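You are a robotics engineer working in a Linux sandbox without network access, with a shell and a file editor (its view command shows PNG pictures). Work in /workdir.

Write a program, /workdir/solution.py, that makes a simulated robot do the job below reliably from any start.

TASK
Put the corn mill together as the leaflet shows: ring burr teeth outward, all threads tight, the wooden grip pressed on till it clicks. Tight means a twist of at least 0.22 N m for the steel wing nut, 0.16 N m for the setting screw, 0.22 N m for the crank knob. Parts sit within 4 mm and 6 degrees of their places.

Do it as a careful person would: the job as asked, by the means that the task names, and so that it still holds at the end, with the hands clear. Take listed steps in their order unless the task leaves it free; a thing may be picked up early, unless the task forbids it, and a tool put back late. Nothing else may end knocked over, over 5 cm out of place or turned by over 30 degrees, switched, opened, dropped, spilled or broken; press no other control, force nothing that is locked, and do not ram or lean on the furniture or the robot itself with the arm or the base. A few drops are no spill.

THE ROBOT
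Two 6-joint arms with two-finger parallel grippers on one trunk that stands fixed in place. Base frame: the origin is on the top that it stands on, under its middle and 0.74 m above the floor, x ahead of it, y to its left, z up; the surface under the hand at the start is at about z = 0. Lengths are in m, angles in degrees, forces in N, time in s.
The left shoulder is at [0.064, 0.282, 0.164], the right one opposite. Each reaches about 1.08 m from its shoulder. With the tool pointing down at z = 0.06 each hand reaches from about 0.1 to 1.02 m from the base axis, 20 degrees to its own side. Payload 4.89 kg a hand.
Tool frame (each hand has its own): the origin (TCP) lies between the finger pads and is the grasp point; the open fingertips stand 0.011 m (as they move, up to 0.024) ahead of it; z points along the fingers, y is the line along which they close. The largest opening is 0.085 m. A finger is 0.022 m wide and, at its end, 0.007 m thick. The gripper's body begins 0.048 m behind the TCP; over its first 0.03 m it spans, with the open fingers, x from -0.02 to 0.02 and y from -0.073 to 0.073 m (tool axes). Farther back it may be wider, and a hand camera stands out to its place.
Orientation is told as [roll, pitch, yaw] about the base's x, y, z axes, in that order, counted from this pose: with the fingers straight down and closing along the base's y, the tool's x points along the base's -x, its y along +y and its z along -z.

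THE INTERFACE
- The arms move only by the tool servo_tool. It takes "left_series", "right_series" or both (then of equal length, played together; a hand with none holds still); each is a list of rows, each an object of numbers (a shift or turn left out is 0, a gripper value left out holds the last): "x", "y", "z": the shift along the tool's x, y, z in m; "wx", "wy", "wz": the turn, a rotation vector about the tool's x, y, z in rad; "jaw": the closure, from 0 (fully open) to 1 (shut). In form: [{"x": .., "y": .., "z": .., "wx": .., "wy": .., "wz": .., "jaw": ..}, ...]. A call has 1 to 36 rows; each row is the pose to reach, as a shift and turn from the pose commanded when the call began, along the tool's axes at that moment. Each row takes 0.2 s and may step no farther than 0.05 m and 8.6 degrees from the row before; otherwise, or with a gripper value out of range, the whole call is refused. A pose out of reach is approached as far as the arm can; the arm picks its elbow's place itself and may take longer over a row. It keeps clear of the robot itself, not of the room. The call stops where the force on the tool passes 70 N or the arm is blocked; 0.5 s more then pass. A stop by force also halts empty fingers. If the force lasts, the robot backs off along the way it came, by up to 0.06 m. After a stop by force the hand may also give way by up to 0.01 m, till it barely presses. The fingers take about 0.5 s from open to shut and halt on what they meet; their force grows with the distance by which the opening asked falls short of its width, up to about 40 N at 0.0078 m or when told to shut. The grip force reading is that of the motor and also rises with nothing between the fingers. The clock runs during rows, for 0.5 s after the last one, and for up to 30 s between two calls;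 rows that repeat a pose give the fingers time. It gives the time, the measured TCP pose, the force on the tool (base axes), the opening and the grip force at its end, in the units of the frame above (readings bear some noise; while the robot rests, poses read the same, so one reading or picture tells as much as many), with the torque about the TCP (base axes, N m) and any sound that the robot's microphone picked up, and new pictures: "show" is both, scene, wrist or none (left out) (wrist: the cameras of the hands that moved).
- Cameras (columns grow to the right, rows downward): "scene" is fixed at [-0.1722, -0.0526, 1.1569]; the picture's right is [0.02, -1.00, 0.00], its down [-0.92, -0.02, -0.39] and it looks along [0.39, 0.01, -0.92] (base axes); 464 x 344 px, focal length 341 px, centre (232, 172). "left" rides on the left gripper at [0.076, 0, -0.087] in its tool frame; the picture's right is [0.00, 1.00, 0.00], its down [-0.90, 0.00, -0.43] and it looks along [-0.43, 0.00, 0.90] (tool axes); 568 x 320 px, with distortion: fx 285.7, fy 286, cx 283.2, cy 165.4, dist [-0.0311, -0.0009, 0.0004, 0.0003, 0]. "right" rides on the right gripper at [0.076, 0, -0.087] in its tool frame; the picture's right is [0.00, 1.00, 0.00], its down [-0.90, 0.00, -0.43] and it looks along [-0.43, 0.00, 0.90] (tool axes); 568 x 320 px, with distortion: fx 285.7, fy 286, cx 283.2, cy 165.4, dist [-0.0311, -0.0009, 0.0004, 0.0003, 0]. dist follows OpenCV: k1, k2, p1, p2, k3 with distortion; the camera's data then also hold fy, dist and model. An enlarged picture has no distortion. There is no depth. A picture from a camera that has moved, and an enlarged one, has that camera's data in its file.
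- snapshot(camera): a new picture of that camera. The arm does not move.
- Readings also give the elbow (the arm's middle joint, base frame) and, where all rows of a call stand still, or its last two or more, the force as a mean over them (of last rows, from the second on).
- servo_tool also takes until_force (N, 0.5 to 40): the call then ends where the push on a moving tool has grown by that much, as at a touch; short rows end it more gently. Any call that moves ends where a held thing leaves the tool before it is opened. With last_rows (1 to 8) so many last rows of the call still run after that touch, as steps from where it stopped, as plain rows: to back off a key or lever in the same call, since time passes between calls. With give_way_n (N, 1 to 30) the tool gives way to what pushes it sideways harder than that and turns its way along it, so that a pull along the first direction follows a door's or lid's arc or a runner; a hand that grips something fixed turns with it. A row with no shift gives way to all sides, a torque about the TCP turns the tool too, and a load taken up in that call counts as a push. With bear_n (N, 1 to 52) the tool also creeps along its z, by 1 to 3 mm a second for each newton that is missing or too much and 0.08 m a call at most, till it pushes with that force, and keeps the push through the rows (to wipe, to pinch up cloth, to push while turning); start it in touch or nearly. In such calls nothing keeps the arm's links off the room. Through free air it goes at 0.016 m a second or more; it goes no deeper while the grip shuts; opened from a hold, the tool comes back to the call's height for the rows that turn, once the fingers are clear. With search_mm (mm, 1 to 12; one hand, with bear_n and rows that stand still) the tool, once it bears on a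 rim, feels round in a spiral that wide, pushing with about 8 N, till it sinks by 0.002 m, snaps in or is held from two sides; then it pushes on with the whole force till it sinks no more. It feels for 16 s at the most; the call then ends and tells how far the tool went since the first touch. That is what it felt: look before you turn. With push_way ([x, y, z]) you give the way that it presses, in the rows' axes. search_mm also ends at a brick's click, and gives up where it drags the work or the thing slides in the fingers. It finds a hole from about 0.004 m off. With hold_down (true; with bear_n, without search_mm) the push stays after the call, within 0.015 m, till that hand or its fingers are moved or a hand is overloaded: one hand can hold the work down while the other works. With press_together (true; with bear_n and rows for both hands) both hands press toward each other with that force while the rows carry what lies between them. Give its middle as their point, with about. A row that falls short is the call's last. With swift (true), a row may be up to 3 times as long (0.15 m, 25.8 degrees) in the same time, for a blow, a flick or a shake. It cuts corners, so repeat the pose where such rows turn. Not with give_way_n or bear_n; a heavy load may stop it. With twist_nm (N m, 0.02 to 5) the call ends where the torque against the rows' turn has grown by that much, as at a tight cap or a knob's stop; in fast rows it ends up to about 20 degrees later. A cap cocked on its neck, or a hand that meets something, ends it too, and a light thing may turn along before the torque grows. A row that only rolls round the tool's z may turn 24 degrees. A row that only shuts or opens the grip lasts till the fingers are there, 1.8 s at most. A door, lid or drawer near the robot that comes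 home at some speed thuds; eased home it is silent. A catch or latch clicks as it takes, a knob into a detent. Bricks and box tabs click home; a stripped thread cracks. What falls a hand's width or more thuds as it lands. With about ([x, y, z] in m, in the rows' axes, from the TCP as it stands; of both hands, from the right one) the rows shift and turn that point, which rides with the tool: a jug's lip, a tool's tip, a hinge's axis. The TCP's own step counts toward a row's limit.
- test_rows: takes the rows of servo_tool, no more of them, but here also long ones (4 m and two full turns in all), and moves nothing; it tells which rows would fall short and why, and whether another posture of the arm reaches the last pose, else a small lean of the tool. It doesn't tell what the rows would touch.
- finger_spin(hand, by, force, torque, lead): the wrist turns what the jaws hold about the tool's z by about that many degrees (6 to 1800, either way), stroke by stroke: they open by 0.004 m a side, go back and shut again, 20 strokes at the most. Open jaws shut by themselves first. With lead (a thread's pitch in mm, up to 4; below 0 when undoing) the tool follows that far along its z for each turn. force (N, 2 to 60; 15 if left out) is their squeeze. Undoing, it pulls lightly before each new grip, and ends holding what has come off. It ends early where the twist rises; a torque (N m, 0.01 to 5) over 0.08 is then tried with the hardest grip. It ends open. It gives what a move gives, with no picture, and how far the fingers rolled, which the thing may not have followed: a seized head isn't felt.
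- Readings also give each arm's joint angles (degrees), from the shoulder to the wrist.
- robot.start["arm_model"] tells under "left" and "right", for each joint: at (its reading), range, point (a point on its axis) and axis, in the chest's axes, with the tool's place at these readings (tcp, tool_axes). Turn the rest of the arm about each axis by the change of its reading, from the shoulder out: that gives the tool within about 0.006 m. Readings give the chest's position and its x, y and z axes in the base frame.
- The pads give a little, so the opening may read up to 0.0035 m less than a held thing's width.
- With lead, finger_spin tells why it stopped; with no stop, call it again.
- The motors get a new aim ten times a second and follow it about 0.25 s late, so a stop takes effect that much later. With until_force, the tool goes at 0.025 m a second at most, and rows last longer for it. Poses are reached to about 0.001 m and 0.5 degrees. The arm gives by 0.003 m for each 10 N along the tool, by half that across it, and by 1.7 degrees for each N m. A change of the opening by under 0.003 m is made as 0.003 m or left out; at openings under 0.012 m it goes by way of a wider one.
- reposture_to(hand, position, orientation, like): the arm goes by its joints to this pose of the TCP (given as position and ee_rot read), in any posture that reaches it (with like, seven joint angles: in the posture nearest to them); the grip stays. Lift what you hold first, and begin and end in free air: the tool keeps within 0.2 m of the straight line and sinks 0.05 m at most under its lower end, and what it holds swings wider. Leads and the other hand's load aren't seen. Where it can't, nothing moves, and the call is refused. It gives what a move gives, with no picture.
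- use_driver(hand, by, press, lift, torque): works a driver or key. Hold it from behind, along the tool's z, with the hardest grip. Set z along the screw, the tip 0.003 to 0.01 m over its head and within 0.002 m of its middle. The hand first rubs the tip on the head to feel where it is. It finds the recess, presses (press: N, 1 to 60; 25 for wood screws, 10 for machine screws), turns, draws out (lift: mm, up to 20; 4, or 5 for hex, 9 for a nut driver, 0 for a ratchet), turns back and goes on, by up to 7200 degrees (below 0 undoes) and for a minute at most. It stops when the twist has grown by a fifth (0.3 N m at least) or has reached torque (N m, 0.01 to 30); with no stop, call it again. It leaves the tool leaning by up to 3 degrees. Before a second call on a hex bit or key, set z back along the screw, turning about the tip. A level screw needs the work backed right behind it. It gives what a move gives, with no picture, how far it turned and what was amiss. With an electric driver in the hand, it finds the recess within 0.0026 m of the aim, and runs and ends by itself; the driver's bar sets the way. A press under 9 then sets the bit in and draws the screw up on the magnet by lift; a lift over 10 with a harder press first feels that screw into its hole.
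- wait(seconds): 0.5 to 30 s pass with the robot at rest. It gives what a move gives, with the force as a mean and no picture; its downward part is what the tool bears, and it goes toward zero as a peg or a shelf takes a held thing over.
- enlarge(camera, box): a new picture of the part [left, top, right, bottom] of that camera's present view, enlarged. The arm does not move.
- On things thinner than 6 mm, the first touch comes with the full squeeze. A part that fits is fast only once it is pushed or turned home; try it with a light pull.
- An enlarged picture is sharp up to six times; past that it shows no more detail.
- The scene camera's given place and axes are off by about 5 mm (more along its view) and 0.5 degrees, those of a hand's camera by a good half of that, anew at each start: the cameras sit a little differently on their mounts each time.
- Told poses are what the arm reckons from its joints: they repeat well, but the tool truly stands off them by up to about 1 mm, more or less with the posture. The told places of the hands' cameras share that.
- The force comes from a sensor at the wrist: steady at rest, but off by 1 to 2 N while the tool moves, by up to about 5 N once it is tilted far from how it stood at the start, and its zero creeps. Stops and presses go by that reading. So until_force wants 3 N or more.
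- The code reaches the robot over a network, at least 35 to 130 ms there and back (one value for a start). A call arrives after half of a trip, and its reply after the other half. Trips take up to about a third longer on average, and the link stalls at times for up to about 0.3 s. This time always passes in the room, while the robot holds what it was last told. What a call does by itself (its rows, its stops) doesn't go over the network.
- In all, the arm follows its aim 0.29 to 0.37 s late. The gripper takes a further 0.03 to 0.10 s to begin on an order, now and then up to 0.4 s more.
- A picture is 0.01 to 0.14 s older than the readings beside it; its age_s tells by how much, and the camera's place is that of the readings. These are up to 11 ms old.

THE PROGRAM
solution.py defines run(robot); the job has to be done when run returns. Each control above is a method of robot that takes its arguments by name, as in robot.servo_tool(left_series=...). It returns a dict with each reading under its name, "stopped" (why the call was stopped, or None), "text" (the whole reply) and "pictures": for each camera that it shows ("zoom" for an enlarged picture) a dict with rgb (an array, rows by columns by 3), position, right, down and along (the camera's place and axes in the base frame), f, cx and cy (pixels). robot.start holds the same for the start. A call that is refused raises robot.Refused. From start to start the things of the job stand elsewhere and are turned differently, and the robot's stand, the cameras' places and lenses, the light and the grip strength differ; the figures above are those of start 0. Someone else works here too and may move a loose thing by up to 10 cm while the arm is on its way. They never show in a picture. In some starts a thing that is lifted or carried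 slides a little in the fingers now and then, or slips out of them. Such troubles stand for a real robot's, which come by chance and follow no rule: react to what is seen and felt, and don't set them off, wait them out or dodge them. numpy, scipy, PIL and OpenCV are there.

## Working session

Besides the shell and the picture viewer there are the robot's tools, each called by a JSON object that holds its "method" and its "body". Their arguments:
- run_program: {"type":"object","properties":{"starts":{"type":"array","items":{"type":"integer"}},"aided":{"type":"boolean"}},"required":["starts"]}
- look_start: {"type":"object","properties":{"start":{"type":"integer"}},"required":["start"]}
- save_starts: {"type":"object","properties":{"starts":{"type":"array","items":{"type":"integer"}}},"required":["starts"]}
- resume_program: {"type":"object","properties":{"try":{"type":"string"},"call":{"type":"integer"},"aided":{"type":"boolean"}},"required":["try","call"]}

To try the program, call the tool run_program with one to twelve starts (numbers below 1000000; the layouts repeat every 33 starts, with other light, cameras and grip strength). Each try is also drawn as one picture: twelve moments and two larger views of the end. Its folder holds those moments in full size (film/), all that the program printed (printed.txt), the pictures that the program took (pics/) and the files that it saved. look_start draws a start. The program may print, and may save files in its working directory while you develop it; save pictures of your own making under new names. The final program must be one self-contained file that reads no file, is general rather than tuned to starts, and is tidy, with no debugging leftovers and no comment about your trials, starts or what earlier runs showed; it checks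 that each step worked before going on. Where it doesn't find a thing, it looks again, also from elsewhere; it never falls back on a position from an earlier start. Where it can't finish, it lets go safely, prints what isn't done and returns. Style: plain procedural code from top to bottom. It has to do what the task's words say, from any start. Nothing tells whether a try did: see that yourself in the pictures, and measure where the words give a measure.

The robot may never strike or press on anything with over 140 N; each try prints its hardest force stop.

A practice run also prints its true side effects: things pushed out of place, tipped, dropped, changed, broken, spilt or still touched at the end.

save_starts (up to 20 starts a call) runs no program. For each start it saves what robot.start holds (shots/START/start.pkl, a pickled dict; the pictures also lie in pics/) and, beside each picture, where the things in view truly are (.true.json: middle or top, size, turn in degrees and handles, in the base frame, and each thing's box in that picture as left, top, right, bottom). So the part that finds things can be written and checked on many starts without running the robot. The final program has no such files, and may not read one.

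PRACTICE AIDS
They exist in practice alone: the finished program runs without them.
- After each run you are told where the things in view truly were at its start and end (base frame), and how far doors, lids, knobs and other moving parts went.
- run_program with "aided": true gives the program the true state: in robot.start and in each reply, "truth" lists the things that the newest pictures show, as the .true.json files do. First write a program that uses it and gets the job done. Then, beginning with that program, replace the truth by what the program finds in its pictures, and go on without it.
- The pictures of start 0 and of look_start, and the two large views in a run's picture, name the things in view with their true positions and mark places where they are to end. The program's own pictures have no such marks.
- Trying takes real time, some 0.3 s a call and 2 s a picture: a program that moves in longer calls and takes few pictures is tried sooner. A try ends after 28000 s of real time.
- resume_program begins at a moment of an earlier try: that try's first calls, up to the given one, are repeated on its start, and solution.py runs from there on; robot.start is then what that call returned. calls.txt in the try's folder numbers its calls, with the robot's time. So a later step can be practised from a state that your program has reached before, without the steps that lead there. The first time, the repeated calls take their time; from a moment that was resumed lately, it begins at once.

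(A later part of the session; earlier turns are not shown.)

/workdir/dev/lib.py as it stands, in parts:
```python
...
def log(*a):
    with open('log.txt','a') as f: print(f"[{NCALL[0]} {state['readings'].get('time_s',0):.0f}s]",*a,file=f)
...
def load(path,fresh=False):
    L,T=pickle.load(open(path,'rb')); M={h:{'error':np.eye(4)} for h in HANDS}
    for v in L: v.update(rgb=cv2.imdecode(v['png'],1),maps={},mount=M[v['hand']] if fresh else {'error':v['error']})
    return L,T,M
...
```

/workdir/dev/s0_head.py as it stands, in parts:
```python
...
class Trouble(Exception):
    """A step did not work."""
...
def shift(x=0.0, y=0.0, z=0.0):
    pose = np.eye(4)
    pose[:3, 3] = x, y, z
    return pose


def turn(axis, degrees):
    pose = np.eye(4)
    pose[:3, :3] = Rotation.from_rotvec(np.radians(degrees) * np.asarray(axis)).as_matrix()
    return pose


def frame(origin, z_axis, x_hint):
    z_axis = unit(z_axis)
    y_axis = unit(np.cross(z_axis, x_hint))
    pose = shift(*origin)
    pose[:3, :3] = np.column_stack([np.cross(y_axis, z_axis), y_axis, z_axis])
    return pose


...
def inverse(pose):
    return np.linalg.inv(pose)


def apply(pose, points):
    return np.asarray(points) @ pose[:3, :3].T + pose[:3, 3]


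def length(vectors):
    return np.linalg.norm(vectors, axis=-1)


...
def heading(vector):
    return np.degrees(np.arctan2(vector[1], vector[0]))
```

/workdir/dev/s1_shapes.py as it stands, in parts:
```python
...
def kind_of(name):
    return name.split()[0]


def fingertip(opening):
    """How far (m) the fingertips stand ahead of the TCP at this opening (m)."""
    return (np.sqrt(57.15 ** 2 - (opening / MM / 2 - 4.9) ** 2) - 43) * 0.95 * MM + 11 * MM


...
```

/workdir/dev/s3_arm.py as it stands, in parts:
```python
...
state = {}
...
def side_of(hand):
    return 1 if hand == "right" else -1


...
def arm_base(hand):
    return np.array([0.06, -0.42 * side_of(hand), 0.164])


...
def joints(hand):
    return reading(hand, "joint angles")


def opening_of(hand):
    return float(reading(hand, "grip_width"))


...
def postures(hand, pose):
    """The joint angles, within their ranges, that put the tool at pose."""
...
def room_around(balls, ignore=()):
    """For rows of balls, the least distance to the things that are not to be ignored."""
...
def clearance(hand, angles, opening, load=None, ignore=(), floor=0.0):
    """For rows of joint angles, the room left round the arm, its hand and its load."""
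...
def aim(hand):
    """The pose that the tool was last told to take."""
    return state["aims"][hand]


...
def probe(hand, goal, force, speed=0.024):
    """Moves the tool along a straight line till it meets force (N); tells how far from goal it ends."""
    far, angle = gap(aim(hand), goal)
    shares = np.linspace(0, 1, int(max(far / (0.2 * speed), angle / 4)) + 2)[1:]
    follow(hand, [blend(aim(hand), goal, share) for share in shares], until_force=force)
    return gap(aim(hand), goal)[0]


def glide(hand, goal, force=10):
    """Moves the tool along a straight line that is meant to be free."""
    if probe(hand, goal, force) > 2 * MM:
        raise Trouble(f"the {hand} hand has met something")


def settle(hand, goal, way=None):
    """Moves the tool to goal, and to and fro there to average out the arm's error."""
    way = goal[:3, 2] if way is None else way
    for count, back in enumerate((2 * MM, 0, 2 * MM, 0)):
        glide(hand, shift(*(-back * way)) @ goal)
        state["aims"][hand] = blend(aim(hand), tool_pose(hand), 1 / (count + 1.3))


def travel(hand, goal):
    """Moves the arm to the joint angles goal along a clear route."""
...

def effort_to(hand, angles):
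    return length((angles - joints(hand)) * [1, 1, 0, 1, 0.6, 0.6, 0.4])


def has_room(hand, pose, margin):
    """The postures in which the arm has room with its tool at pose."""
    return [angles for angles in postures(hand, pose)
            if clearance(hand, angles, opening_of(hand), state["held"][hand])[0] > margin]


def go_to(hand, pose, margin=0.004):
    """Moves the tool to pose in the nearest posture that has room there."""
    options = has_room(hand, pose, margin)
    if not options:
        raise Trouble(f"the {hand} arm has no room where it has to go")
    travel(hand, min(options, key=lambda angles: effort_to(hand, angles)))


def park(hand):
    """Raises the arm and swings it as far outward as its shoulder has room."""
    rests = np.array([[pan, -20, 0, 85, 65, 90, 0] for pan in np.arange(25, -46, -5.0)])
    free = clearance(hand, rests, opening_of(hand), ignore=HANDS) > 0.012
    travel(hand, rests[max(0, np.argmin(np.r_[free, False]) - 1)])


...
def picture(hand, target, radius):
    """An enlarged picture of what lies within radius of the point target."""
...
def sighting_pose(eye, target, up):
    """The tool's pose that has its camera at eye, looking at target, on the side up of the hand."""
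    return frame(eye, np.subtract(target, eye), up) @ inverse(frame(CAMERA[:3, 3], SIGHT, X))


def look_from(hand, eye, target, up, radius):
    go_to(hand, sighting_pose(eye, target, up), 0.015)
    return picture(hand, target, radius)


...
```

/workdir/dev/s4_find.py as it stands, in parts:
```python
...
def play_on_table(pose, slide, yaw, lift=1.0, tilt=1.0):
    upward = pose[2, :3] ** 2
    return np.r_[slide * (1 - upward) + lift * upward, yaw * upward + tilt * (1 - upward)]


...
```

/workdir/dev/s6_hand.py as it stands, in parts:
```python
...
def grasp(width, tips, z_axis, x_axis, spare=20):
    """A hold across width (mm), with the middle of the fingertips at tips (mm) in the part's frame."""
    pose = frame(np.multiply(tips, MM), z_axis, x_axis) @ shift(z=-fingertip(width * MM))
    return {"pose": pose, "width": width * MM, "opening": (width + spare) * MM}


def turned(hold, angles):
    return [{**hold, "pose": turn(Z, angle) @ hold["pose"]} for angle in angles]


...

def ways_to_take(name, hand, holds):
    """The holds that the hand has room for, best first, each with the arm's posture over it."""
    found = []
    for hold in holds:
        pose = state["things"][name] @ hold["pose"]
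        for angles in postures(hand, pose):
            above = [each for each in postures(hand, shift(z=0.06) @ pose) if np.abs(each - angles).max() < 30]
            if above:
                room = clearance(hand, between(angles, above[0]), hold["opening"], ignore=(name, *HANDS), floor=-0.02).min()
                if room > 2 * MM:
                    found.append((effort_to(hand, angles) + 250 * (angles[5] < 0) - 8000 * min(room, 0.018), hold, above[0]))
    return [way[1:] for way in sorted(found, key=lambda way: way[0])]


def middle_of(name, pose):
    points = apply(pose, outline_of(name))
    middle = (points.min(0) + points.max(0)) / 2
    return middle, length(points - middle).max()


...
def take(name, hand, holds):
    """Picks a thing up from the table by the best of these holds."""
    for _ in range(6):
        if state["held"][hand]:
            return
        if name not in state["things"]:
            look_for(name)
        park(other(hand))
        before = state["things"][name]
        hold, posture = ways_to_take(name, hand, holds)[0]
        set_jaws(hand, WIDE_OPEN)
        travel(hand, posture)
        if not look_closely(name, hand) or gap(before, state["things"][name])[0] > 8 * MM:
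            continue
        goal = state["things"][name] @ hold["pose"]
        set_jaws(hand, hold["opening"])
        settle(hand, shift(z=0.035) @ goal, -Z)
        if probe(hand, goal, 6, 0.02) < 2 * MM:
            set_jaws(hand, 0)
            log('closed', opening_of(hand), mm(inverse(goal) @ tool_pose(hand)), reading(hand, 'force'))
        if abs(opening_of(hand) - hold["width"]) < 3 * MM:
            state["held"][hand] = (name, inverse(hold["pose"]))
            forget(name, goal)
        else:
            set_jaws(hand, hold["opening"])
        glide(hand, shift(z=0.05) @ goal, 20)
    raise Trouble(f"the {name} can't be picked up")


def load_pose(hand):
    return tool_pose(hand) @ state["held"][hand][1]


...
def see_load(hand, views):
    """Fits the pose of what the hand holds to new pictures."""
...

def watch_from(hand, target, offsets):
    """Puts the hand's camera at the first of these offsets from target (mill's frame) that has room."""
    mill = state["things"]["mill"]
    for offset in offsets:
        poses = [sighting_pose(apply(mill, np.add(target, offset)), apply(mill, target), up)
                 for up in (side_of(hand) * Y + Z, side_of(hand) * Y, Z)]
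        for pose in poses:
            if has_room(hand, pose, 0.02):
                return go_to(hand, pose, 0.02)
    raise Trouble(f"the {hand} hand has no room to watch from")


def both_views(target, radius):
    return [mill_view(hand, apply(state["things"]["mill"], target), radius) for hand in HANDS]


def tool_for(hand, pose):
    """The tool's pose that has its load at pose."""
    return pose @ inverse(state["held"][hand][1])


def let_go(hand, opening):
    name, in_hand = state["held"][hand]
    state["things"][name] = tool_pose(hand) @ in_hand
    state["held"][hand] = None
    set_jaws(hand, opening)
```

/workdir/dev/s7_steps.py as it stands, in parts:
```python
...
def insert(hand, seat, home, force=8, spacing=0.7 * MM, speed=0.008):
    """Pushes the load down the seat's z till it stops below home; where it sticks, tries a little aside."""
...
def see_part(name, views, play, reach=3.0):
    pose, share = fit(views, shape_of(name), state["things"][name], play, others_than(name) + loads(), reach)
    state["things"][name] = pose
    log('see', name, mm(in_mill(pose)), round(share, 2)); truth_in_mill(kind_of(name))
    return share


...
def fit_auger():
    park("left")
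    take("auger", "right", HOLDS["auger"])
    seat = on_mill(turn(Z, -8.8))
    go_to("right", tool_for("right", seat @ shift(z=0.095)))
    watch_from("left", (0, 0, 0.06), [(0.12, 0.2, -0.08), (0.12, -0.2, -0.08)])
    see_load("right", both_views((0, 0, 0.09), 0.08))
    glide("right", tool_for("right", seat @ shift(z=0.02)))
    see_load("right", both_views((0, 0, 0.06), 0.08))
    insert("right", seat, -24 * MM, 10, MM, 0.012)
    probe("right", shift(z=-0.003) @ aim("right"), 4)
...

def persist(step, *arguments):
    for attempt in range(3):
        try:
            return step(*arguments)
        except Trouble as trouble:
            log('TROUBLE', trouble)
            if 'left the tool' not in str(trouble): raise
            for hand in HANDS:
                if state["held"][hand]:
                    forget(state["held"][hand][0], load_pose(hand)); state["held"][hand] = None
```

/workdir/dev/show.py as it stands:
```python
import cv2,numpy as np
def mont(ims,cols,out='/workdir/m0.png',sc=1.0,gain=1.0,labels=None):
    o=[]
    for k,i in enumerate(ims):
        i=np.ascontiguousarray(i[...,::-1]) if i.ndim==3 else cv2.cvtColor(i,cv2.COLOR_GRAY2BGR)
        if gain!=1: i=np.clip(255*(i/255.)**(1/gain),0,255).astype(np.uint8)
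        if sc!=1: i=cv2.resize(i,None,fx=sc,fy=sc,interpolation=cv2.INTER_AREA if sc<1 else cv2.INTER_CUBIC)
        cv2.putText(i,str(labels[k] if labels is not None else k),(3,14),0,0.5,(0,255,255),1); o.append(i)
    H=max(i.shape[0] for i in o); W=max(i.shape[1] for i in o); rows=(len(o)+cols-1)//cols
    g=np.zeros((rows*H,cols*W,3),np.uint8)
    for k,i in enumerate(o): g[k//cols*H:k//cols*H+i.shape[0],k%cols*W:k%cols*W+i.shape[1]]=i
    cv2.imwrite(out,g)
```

```bash
cd /workdir; for s in 1 5; do echo == $s; grep -v anchor runs/018_start$s/log.txt | tail -n 42; done
```

```text
== 1
[34 69s] found lea 26 hop 1 yok 2 cra 0 blo 2 gri 0 scr 2 hub 3 rin 1 aug 2 kno 3 nut 1 nut 1
[44 105s] close ring (0.35 0.69 -0.19 | 0.06 -0.04 -0.00) 0.91 [ 19.9  -0.2   0.  131.5 131.2  90.2  -9.9]
[51 117s] closed 0.0208 (-0.05 0.15 -0.42 | 0.19 -0.06 0.20) [-1.   0.1  0.6]
[61 140s] load ring (-0.04 0.21 0.49 | 0.27 0.02 0.00) 0.76 at (-0.76 -0.52 26.04 | 0.30 0.10 60.19)
[61 140s]    truth ring [-0.8 -1.5 30.6] 2.0 90
[63 146s] push (-0.31 -0.36 5.52 | 0.29 -0.06 0.19) [-1.3  4.2  0.7] [-0.22  0.02  0.02]
[74 178s] close auger (-0.17 -1.63 0.12 | 0.01 0.20 0.02) 0.6 [   2.5    7.7    0.   122.7  130.5   90.  -106.5]
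[81 190s] closed 0.04 (-0.18 -0.04 0.14 | -0.03 -0.20 -0.21) [ 0.6 -0.1  0.1]
[86 205s] load auger (-0.50 0.04 -0.40 | -0.16 -0.10 0.00) 0.61 at (-0.29 -0.26 94.65 | -0.17 -0.31 -8.91)
[86 205s]    truth auger [  0.2  -0.8 122.7] 1.0 90
[89 210s] load auger (0.00 0.07 0.68 | -0.02 0.07 0.00) 0.58 at (0.35 -0.68 21.29 | -0.19 -0.23 -8.91)
[89 210s]    truth auger [ 0.2 -1.8 48.7] 1.0 90
[90 216s] push (0.38 -0.13 -27.47 | 0.14 -0.30 -0.11) [-7.4 -0.   5.6] [ 0.12 -0.07  0.06]
[97 231s] see auger (1.02 -0.15 -26.42 | -0.46 -3.59 -7.27) 0.62
[97 231s]    truth auger [-0.7 -0.7  1.6] -23.0 86
[101 240s] 0.0128 [-0.3 -1.1 -1.4]
[103 248s] push (-0.17 -0.18 -89.34 | -0.02 -0.04 -0.00) [-3.2  0.5  1.1] [-0.13 -0.18  0.02]
[109 260s] see auger (-0.21 0.00 -89.33 | 0.02 -0.24 -0.44) 0.72
[109 260s]    truth auger [ -0.7  -1.2 -61.5] 2.0 90
[110 264s]   call 110 servo_tool {} ["left hand out of reach, approached as far as the arm can: row 9 (row 9: the arm can't take that pose from this posture; short by 0.03 m and 7.0 degrees)"]
== 5
[34 66s] found lea 4 hop 2 yok 1 cra 1 blo 1 gri 1 scr 0 hub 1 rin 1 aug 0 kno 2 nut 1 nut 2
[44 103s] close ring (0.40 1.09 -0.14 | -0.14 0.01 -0.00) 0.94 [ 35.7 -16.8   0.  144.6 127.9  89.7   5.6]
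[51 114s] closed 0.0208 (0.15 0.05 -0.42 | -0.20 0.04 0.20) [-0.4 -0.4  0.7]
[61 137s] load ring (-0.60 -0.11 0.24 | -0.34 0.13 0.00) 0.8 at (-0.77 -0.86 25.10 | -0.39 -0.29 59.92)
[61 137s]    truth ring [-0.7 -0.4 28.7] -1.0 90
[63 142s] push (-0.34 -0.00 5.05 | -0.07 0.06 -0.38) [-1.6  1.8  2.4] [-0.07 -0.25  0.04]
[74 176s] close auger (-0.26 0.05 -1.07 | -0.26 0.59 -0.00) 0.6 [  5.8  -0.6   0.  132.  131.6  89.2 -91.3]
[81 187s] closed 0.04 (-0.44 0.11 0.25 | 0.42 0.08 0.02) [-0.4  0.   1.4]
[86 200s] load auger (0.26 1.26 0.08 | 0.26 0.16 -0.00) 0.63 at (0.17 1.56 94.79 | 0.26 0.24 -8.38)
[86 200s]    truth auger [  0.3   0.1 122.8] 0.0 90
[89 205s] load auger (-0.34 -0.64 0.92 | -0.12 0.14 -0.00) 0.61 at (-1.57 -0.27 20.82 | -0.24 0.17 -8.78)
[89 205s]    truth auger [-0.7  0.1 47.8] -2.0 90
[90 210s] push (-0.12 0.57 -26.75 | 0.52 -0.24 0.12) [-5.7 -0.7  2. ] [ 0.04 -0.13  0.08]
[97 225s] see auger (0.62 0.04 -25.31 | 0.60 -3.37 -7.79) 0.66
[97 225s]    truth auger [-0.7  0.3  1.7] -22.0 86
[101 234s] 0.0127 [-2.8 -3.5  0.1]
[103 242s] push (-0.78 0.52 -90.26 | 0.20 0.00 0.12) [-1.3  1.   1.4] [ 0.18 -0.09  0.03]
[109 256s] see auger (-0.66 0.26 -89.26 | 0.02 -0.08 0.44) 0.78
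[109 256s]    truth auger [ -0.7   1.  -62.3] 179.0 90
```

```bash
cd /workdir/dev; python - <<'E'
s=open('s3_arm.py').read()
a=s.index('def effort_to('); b=s.index('def park(')
s=s[:a]+'''def effort_to(hand, angles):
    """How far the joints have to turn; a wrist bent backward counts as far."""
    return length((angles - joints(hand)) * [1, 1, 0, 1, 0.6, 0.6, 0.4]) + 250 * (angles[5] < -30)


def has_room(hand, pose, margin):
    """The postures in which the arm has room with its tool at pose."""
    return [angles for angles in postures(hand, pose)
            if clearance(hand, angles, opening_of(hand), state["held"][hand])[0] > margin]


def go_to(hand, *poses, margin=4 * MM):
    """Moves the tool to that one of these poses which is nearest and has room."""
    options = [angles for pose in poses for angles in has_room(hand, pose, margin)]
    if not options:
        raise Trouble(f"the {hand} arm has no room where it has to go")
    travel(hand, min(options, key=lambda angles: effort_to(hand, angles)))


'''+s[b:]
s=s.replace("go_to(hand, sighting_pose(eye, target, up), 0.015)","go_to(hand, sighting_pose(eye, target, up), margin=0.015)")
open('s3_arm.py','w').write(s)

s=open('s6_hand.py').read()
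a=s.index('def turned('); b=s.index('def ways_to_take(')
s=s[:a]+'''def turned(holds, angles):
    """The holds, turned about the part's z."""
    return [{**hold, "pose": turn(Z, angle) @ hold["pose"]} for hold in holds for angle in angles]


def either_way(holds):
    """The holds with the camera on either side."""
    return [{**hold, "pose": hold["pose"] @ turn(Z, angle)} for hold in holds for angle in (0, 180)]


def tilted(holds, angles):
    """The holds, tilted along the pads so that the fingertips' lower corners stay as high as before."""
    found = []
    for hold in holds:
        for angle in angles:
            corner = shift(x=-np.sign(angle) * 11 * MM, z=fingertip(hold["width"]))
            inward = shift(x=np.clip(angle / 45, -1, 1) * 11 * MM)
            found.append({**hold, "pose": hold["pose"] @ inward @ corner @ turn(Y, angle) @ inverse(corner)})
    return found


ALL_ROUND = range(0, 360, 30)
# how each part is held when it is put on
HOLDS = {
    "ring": turned(either_way([grasp(21, (0, 35.2, 4.0), -Z, X, 16)]), ALL_ROUND),
    "auger": turned([grasp(40, (-15, 0, 50), -X, Z)], [8.8]),
    "hub": turned([grasp(30, (0, 0, 9.2), -Z, X)], ALL_ROUND),
    "yoke": either_way([grasp(28, (0, 0, 1.5), -Z, Y)]),
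    "nut": either_way([grasp(34.4, (0, 0, 4), -Z, Y, 16)]),
    "screw": either_way([grasp(40, (0, 0, 5), -Z, Y, 16)]),
    "crank": [grasp(15, (-30, 0, 1.5), -Z, X)],
    "knob": turned([grasp(35.5, (0, 0, 4), -Z, X, 18)], range(0, 360, 60)),
    "grip": tilted([grasp(29, (-12, 0, 42), -X, Z)], (-20, -35)) + tilted([grasp(29, (-12, 0, 42), -X, -Z)], [55]),
    "hopper": turned(either_way([grasp(3.8, (0, 58, 78.5), -Z, X)]), ALL_ROUND),
}
LYING_SCREW = (tilted([grasp(40, (0, 7, 14), Y, -Z, 16)], (15, 30, 45))
               + tilted([grasp(40, (0, 7, 14), Y, Z, 16)], [40]))
# how else a part may be held to be moved about
SPARE_HOLDS = {
    "auger": turned([grasp(40, (-12, 0, 45), -X, Z)], (-11, 29)),
    "yoke": [grasp(28, (0, aside, 1.5), -Z, Y) for aside in (-25, 25)],
    "nut": [grasp(14, (0, 0, 1.5), -Z, X, 14)],
    "screw": [grasp(40, (0, 7, 14), Y, Z, 16), grasp(7.5, (0, 7, -13), Y, Z, 14)],
    "crank": [grasp(15, (-50, 0, 1.5), -Z, X)],
    "grip": [grasp(29, (-12, 0, 36), -X, Z)],
}


'''+s[b:]
s=s.replace('''        hold, posture = ways_to_take(name, hand, holds)[0]
''','''        ways = ways_to_take(name, hand, holds)
        if not ways:
            move_aside(name)
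            continue
        hold, posture = ways[0]
''')
a=s.index('def watch_from('); b=s.index('def both_views(')
s=s[:a]+'''def watch_from(hand, target, offsets):
    """Puts the hand's camera at one of these offsets from target (in the mill's frame)."""
    mill = state["things"]["mill"]
    go_to(hand, *[sighting_pose(apply(mill, np.add(target, offset)), apply(mill, target), up)
                  for offset in offsets for up in (side_of(hand) * Y + Z, Z, -X)], margin=0.02)


'''+s[b:]
s+='''def set_down(hand, pose, opening):
    """Lowers the load onto the table at pose and lets go."""
    goal = tool_for(hand, pose)
    go_to(hand, shift(z=0.035) @ goal)
    probe(hand, shift(z=-3 * MM) @ goal, 6, 0.015)
    let_go(hand, opening)
    glide(hand, shift(z=0.05) @ goal)


def free_places(name):
    """Places on the table for a thing, the best first."""
    mill, kind = state["things"]["mill"], kind_of(name)
    side = 1 if kind in ("crank", "knob", "grip", "hopper") else -1
    places = np.array([(x, side * y, 0) for x in np.arange(0.16, 0.57, 0.02) for y in np.arange(-0.1, 0.5, 0.02)])
    radius = middle_of(name, np.eye(4))[1]
    balls = np.stack([np.column_stack([places + height * Z, np.full(len(places), radius)])
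                      for height in (0.01, 0.12)], 1)
    room = np.min([room_around(balls, [name]), length(places[:, :2]) - radius - 0.1,
                   0.55 - radius - np.abs(places[:, 1] - mill[1, 3]),
                   *[length(places[:, :2] - arm_base(hand)[:2]) - radius - 0.2 for hand in HANDS]], 0)
    off_axis = np.abs(apply(inverse(mill), places)[:, 1]) - radius
    if side > 0:
        room = np.minimum(room, off_axis - (0.08 if kind == "hopper" else 0.0))
    return places[np.argsort(0.05 * length(places - (0.35, side * 0.2, 0)) - room)][:25]


def put_aside(hand, resting):
    """Puts the load down in the open, resting as in the pose resting, turned as is handy."""
    name = state["held"][hand][0]
    opening = opening_of(hand) + 14 * MM
    resting = shift(*-middle_of(name, resting)[0][:2]) @ resting
    if abs(resting[2, 2]) < 0.5:
        resting = turn(Z, (90 if name == "grip" else -90) - heading(resting[:3, 2])) @ resting
    for place in free_places(name):
        for yaw in (0, 45, -45, 90, -90, 135, -135, 180):
            pose = shift(*place) @ turn(Z, yaw) @ resting
            if any(angles[5] > 20 for angles in has_room(hand, shift(z=0.03) @ tool_for(hand, pose), 0.02)):
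                return set_down(hand, pose, opening)
    raise Trouble(f"there is no room for the {name}")


def move_aside(name):
    """Moves a thing into the open, by whichever hand and hold can get at it."""
    kind, pose = kind_of(name), state["things"][name]
    upright = [hold for hold in HOLDS[kind] + either_way(SPARE_HOLDS.get(kind, []))
               if (pose @ hold["pose"])[2, 2] < -0.9]
    for angles in ([0], (-20, 20), (-35, 35), (-50, 50)):
        for hand in HANDS if pose[1, 3] > 0 else HANDS[::-1]:
            holds = tilted(upright, angles)
            if ways_to_take(name, hand, holds):
                log('aside', name, hand, angles)
                take(name, hand, holds)
                return put_aside(hand, pose)
    raise Trouble(f"neither hand can get at the {name}")


'''
open('s6_hand.py','w').write(s)

s=open('s7_steps.py').read()
s=s.replace('''    park("left")
    take(''','''    take(''')
s=s.replace('''def persist(''','''def stand_screw():
    take("screw", "right", LYING_SCREW)
    seat = state["things"]["block"] @ shift(z=36 * MM)
    go_to("right", *[tool_for("right", seat @ shift(z=0.05) @ turn(Z, yaw)) for yaw in ALL_ROUND], margin=0.012)
    view = picture("right", seat[:3, 3] + 0.025 * Z, 0.06)
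    see_part("block", [view], play_on_table(seat, 4, 4, 0.2, 0.2))
    see_load("right", [view])
    seat = frame(apply(state["things"]["block"], 36 * MM * Z), Z, load_pose("right")[:3, 0])
    settle("right", tool_for("right", seat @ shift(z=0.032)), -Z)
    insert("right", seat, 8 * MM, 4, MM)
    let_go("right", 0.054)
    glide("right", shift(z=0.05) @ aim("right"))
    state["things"]["screw"] = seat


def persist(''')
open('s7_steps.py','w').write(s)
E
cat > t_ways.py <<'E'
from lib import *
import time
for s in [*range(10),43,45,*range(47,53)]:
    state.update(things=pickle.load(open(f'/workdir/data/survey/{s}.things','rb')),held=dict.fromkeys(HANDS),readings={f'{h}_{k}':x for h in HANDS for k,x in (('joint angles',[-45,-20,0,85,65,90,0]),('grip_width',.085))})
    out=[]; t0=time.time()
    for n in ('screw','ring','auger','hub','yoke','nut 1','nut 2','crank','knob','grip','hopper'):
        if n not in state['things']: continue
        k=kind_of(n); h='left' if k in('crank','knob','grip','hopper') else 'right'; P=state['things'][n]
        if not ways_to_take(n,h,LYING_SCREW if k=='screw' else HOLDS[k]):
            up=[g for g in HOLDS[k]+either_way(SPARE_HOLDS.get(k,[])) if (P@g['pose'])[2,2]<-0.9]
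            r=next(((hh[0],a[-1]) for a in ([0],(-20,20),(-35,35),(-50,50)) for hh in (HANDS if P[1,3]>0 else HANDS[::-1]) if ways_to_take(n,hh,tilted(up,a))),'NONE')
            out.append(f'{n}{np.round(P[:2,3]*1e3)} {r}')
        del state['things'][n]
    print(s,f'{time.time()-t0:.0f}s',*out)
E
python t_ways.py
```

```text
0 0s
1 0s hub[ 221. -421.] ('l', 0) yoke[150.  24.] ('l', 0)
2 0s nut 1[317. -54.] ('r', 20)
3 0s
4 0s screw[ 356. -338.] NONE knob[361. 203.] ('l', 20)
5 0s hub[ 172. -299.] ('l', 0) nut 1[323. -29.] NONE grip[396. 491.] ('l', 0)
6 0s hub[  80. -253.] ('l', 0) nut 1[463.  36.] ('l', 0) nut 2[92. 42.] NONE
7 0s hub[ 133. -283.] ('l', 0) crank[162.   0.] ('l', 20)
8 0s yoke[ 513. -100.] ('r', 0) nut 1[ 384. -217.] ('r', 20) grip[201. -64.] ('r', 0)
9 0s screw[ 385. -429.] ('r', 0) grip[253. 408.] ('l', 0)
43 0s knob[354. 205.] ('l', 20)
45 0s hub[ 220. -369.] ('l', 0) yoke[ 382. -107.] NONE crank[380. 119.] ('l', 0)
47 0s nut 2[232.  -5.] ('r', 20) knob[415.   8.] ('l', 20)
48 0s hub[ 109. -278.] ('l', 0) nut 2[309. -30.] ('r', 50) grip[414. 483.] ('l', 0)
49 0s hub[ 137. -261.] ('l', 0) nut 1[326. 238.] ('l', 0) grip[236. 419.] ('r', 0)
50 0s screw[  56. -156.] ('r', 0) hub[ 194. -320.] ('l', 0) nut 1[235. -43.] ('r', 20) crank[ 72. 224.] ('r', 0)
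51 0s hub[ 105. -292.] ('l', 0)
52 0s knob[462. -22.] ('r', 20)
```

```bash
cd /workdir && ls -la dev runs | head -80 && wc -l dev/s*.py && cat solution.py
```

```text
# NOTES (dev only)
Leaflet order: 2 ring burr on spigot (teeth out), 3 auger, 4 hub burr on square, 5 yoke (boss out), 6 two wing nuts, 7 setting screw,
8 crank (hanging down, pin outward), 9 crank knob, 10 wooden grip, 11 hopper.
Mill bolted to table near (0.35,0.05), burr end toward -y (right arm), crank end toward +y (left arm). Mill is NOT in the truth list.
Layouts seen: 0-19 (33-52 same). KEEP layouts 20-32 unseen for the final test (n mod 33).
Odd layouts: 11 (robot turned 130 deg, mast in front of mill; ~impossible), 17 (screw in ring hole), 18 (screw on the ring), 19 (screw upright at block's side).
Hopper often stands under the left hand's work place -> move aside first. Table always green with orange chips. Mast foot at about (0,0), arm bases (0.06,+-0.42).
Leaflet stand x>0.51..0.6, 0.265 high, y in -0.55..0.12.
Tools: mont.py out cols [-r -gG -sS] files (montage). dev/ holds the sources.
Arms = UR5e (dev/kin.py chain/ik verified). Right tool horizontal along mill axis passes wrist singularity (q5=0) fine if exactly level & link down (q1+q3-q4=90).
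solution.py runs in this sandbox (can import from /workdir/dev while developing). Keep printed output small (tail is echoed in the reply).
A row that falls short (self-collision/reach) gives NO 'stopped'; commanded pose = where it got. Resync aim from readings. Poses reached with ~0.4mm/0.15deg noise per move. Elbow >157 deg is limited.
dev:
total 160
drwxr-xr-x 3 agent agent  4096 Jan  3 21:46 .
drwxr-xr-x 8 agent agent  4096 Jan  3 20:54 ..
drwxr-xr-x 2 agent agent  4096 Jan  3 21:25 __pycache__
-rw-r--r-- 1 agent agent  1654 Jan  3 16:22 base0.py
-rw-r--r-- 1 agent agent  3660 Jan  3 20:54 ex.py
-rw-r--r-- 1 agent agent  1170 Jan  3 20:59 g_mill.py
-rw-r--r-- 1 agent agent  3651 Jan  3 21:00 g_parts.py
-rw-r--r-- 1 agent agent   661 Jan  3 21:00 g_rect.py
-rw-r--r-- 1 agent agent  2125 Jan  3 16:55 kin.py
-rw-r--r-- 1 agent agent  7073 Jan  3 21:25 lib.py
-rw-r--r-- 1 agent agent  1327 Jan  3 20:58 rect.py
-rw-r--r-- 1 agent agent  1945 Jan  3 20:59 s0_head.py
-rw-r--r-- 1 agent agent  5520 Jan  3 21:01 s1_shapes.py
-rw-r--r-- 1 agent agent  9303 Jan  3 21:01 s2_fit.py
-rw-r--r-- 1 agent agent 16429 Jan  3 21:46 s3_arm.py
-rw-r--r-- 1 agent agent  7377 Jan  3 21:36 s4_find.py
-rw-r--r-- 1 agent agent  2605 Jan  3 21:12 s5_look.py
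-rw-r--r-- 1 agent agent 11431 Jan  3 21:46 s6_hand.py
-rw-r--r-- 1 agent agent  9447 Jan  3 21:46 s7_steps.py
-rw-r--r-- 1 agent agent   774 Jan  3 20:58 show.py
-rw-r--r-- 1 agent agent   618 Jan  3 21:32 t.py
-rw-r--r-- 1 agent agent  1185 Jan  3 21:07 t_col.py
-rw-r--r-- 1 agent agent   469 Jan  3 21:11 t_crop.py
-rw-r--r-- 1 agent agent  1068 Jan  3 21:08 t_find.py
-rw-r--r-- 1 agent agent   155 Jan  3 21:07 t_show.py
-rw-r--r-- 1 agent agent  1044 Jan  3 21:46 t_ways.py
-rw-r--r-- 1 agent agent   693 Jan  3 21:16 v.py

runs:
total 152
drwxr-xr-x 38 agent agent 4096 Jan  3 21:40 .
drwxr-xr-x  8 agent agent 4096 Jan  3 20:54 ..
drwxr-xr-x  3 agent agent 4096 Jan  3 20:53 002_start0
drwxr-xr-x  2 agent agent 4096 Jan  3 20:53 003_start0
drwxr-xr-x  2 agent agent 4096 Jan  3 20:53 004_start0
drwxr-xr-x  2 agent agent 4096 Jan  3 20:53 006_start0
drwxr-xr-x  2 agent agent 4096 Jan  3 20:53 007_start0
drwxr-xr-x  4 agent agent 4096 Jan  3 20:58 008_start0
drwxr-xr-x  4 agent agent 4096 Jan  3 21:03 009_start0
drwxr-xr-x  4 agent agent 4096 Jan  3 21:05 010_start0
drwxr-xr-x  4 agent agent 4096 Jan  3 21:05 010_start1
drwxr-xr-x  4 agent agent 4096 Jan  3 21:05 010_start2
drwxr-xr-x  4 agent agent 4096 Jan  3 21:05 010_start3
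drwxr-xr-x  4 agent agent 4096 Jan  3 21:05 010_start4
drwxr-xr-x  4 agent agent 4096 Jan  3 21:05 010_start5
drwxr-xr-x  4 agent agent 4096 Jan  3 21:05 010_start6
drwxr-xr-x  4 agent agent 4096 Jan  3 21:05 010_start7
drwxr-xr-x  4 agent agent 4096 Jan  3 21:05 010_start8
drwxr-xr-x  4 agent agent 4096 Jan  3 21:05 010_start9
drwxr-xr-x  4 agent agent 4096 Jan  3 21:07 011_start43
drwxr-xr-x  4 agent agent 4096 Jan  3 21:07 011_start44
drwxr-xr-x  4 agent agent 4096 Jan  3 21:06 011_start45
drwxr-xr-x  4 agent agent 4096 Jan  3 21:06 011_start46
drwxr-xr-x  4 agent agent 4096 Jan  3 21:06 011_start47
drwxr-xr-x  4 agent agent 4096 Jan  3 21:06 011_start48
drwxr-xr-x  4 agent agent 4096 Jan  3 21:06 011_start49
drwxr-xr-x  4 agent agent 4096 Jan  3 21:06 011_start50
drwxr-xr-x  4 agent agent 4096 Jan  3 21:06 011_start51
drwxr-xr-x  4 agent agent 4096 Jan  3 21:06 011_start52
drwxr-xr-x  4 agent agent 4096 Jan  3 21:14 012_start0
drwxr-xr-x  4 agent agent 4096 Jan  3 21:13 012_start46
drwxr-xr-x  4 agent agent 4096 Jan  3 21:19 013_start0
drwxr-xr-x  4 agent agent 4096 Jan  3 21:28 014_start0
drwxr-xr-x  4 agent agent 4096 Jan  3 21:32 015_start0
drwxr-xr-x  4 agent agent 4096 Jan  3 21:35 016_start0
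drwxr-xr-x  4 agent agent 4096 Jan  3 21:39 017_start0
drwxr-xr-x  4 agent agent 4096 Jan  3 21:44 018_start1
drwxr-xr-x  4 agent agent 4096 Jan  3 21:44 018_start5
   83 dev/s0_head.py
  107 dev/s1_shapes.py
  189 dev/s2_fit.py
  363 dev/s3_arm.py
  144 dev/s4_find.py
   63 dev/s5_look.py
  266 dev/s6_hand.py
  202 dev/s7_steps.py
   12 dev/show.py
 1429 total
import sys; sys.path.insert(0,'/workdir/dev')
from lib import *
def run(robot):
    begin(robot)
    try:
        survey(); check_things()
        for (k,c),t in TRUTH.items():
            if k=='leaflet': state['things']['leaflet']=shift(*c[:2])@turn(Z,t['yaw']+90)
        park('left'); face_mill('right')
        for f in (fit_ring,fit_auger,fit_hub,fit_yoke): persist(f)
        persist(fit_nut,0)
    except Trouble as e: log('TROUBLE',e)
    finally: dump()
```

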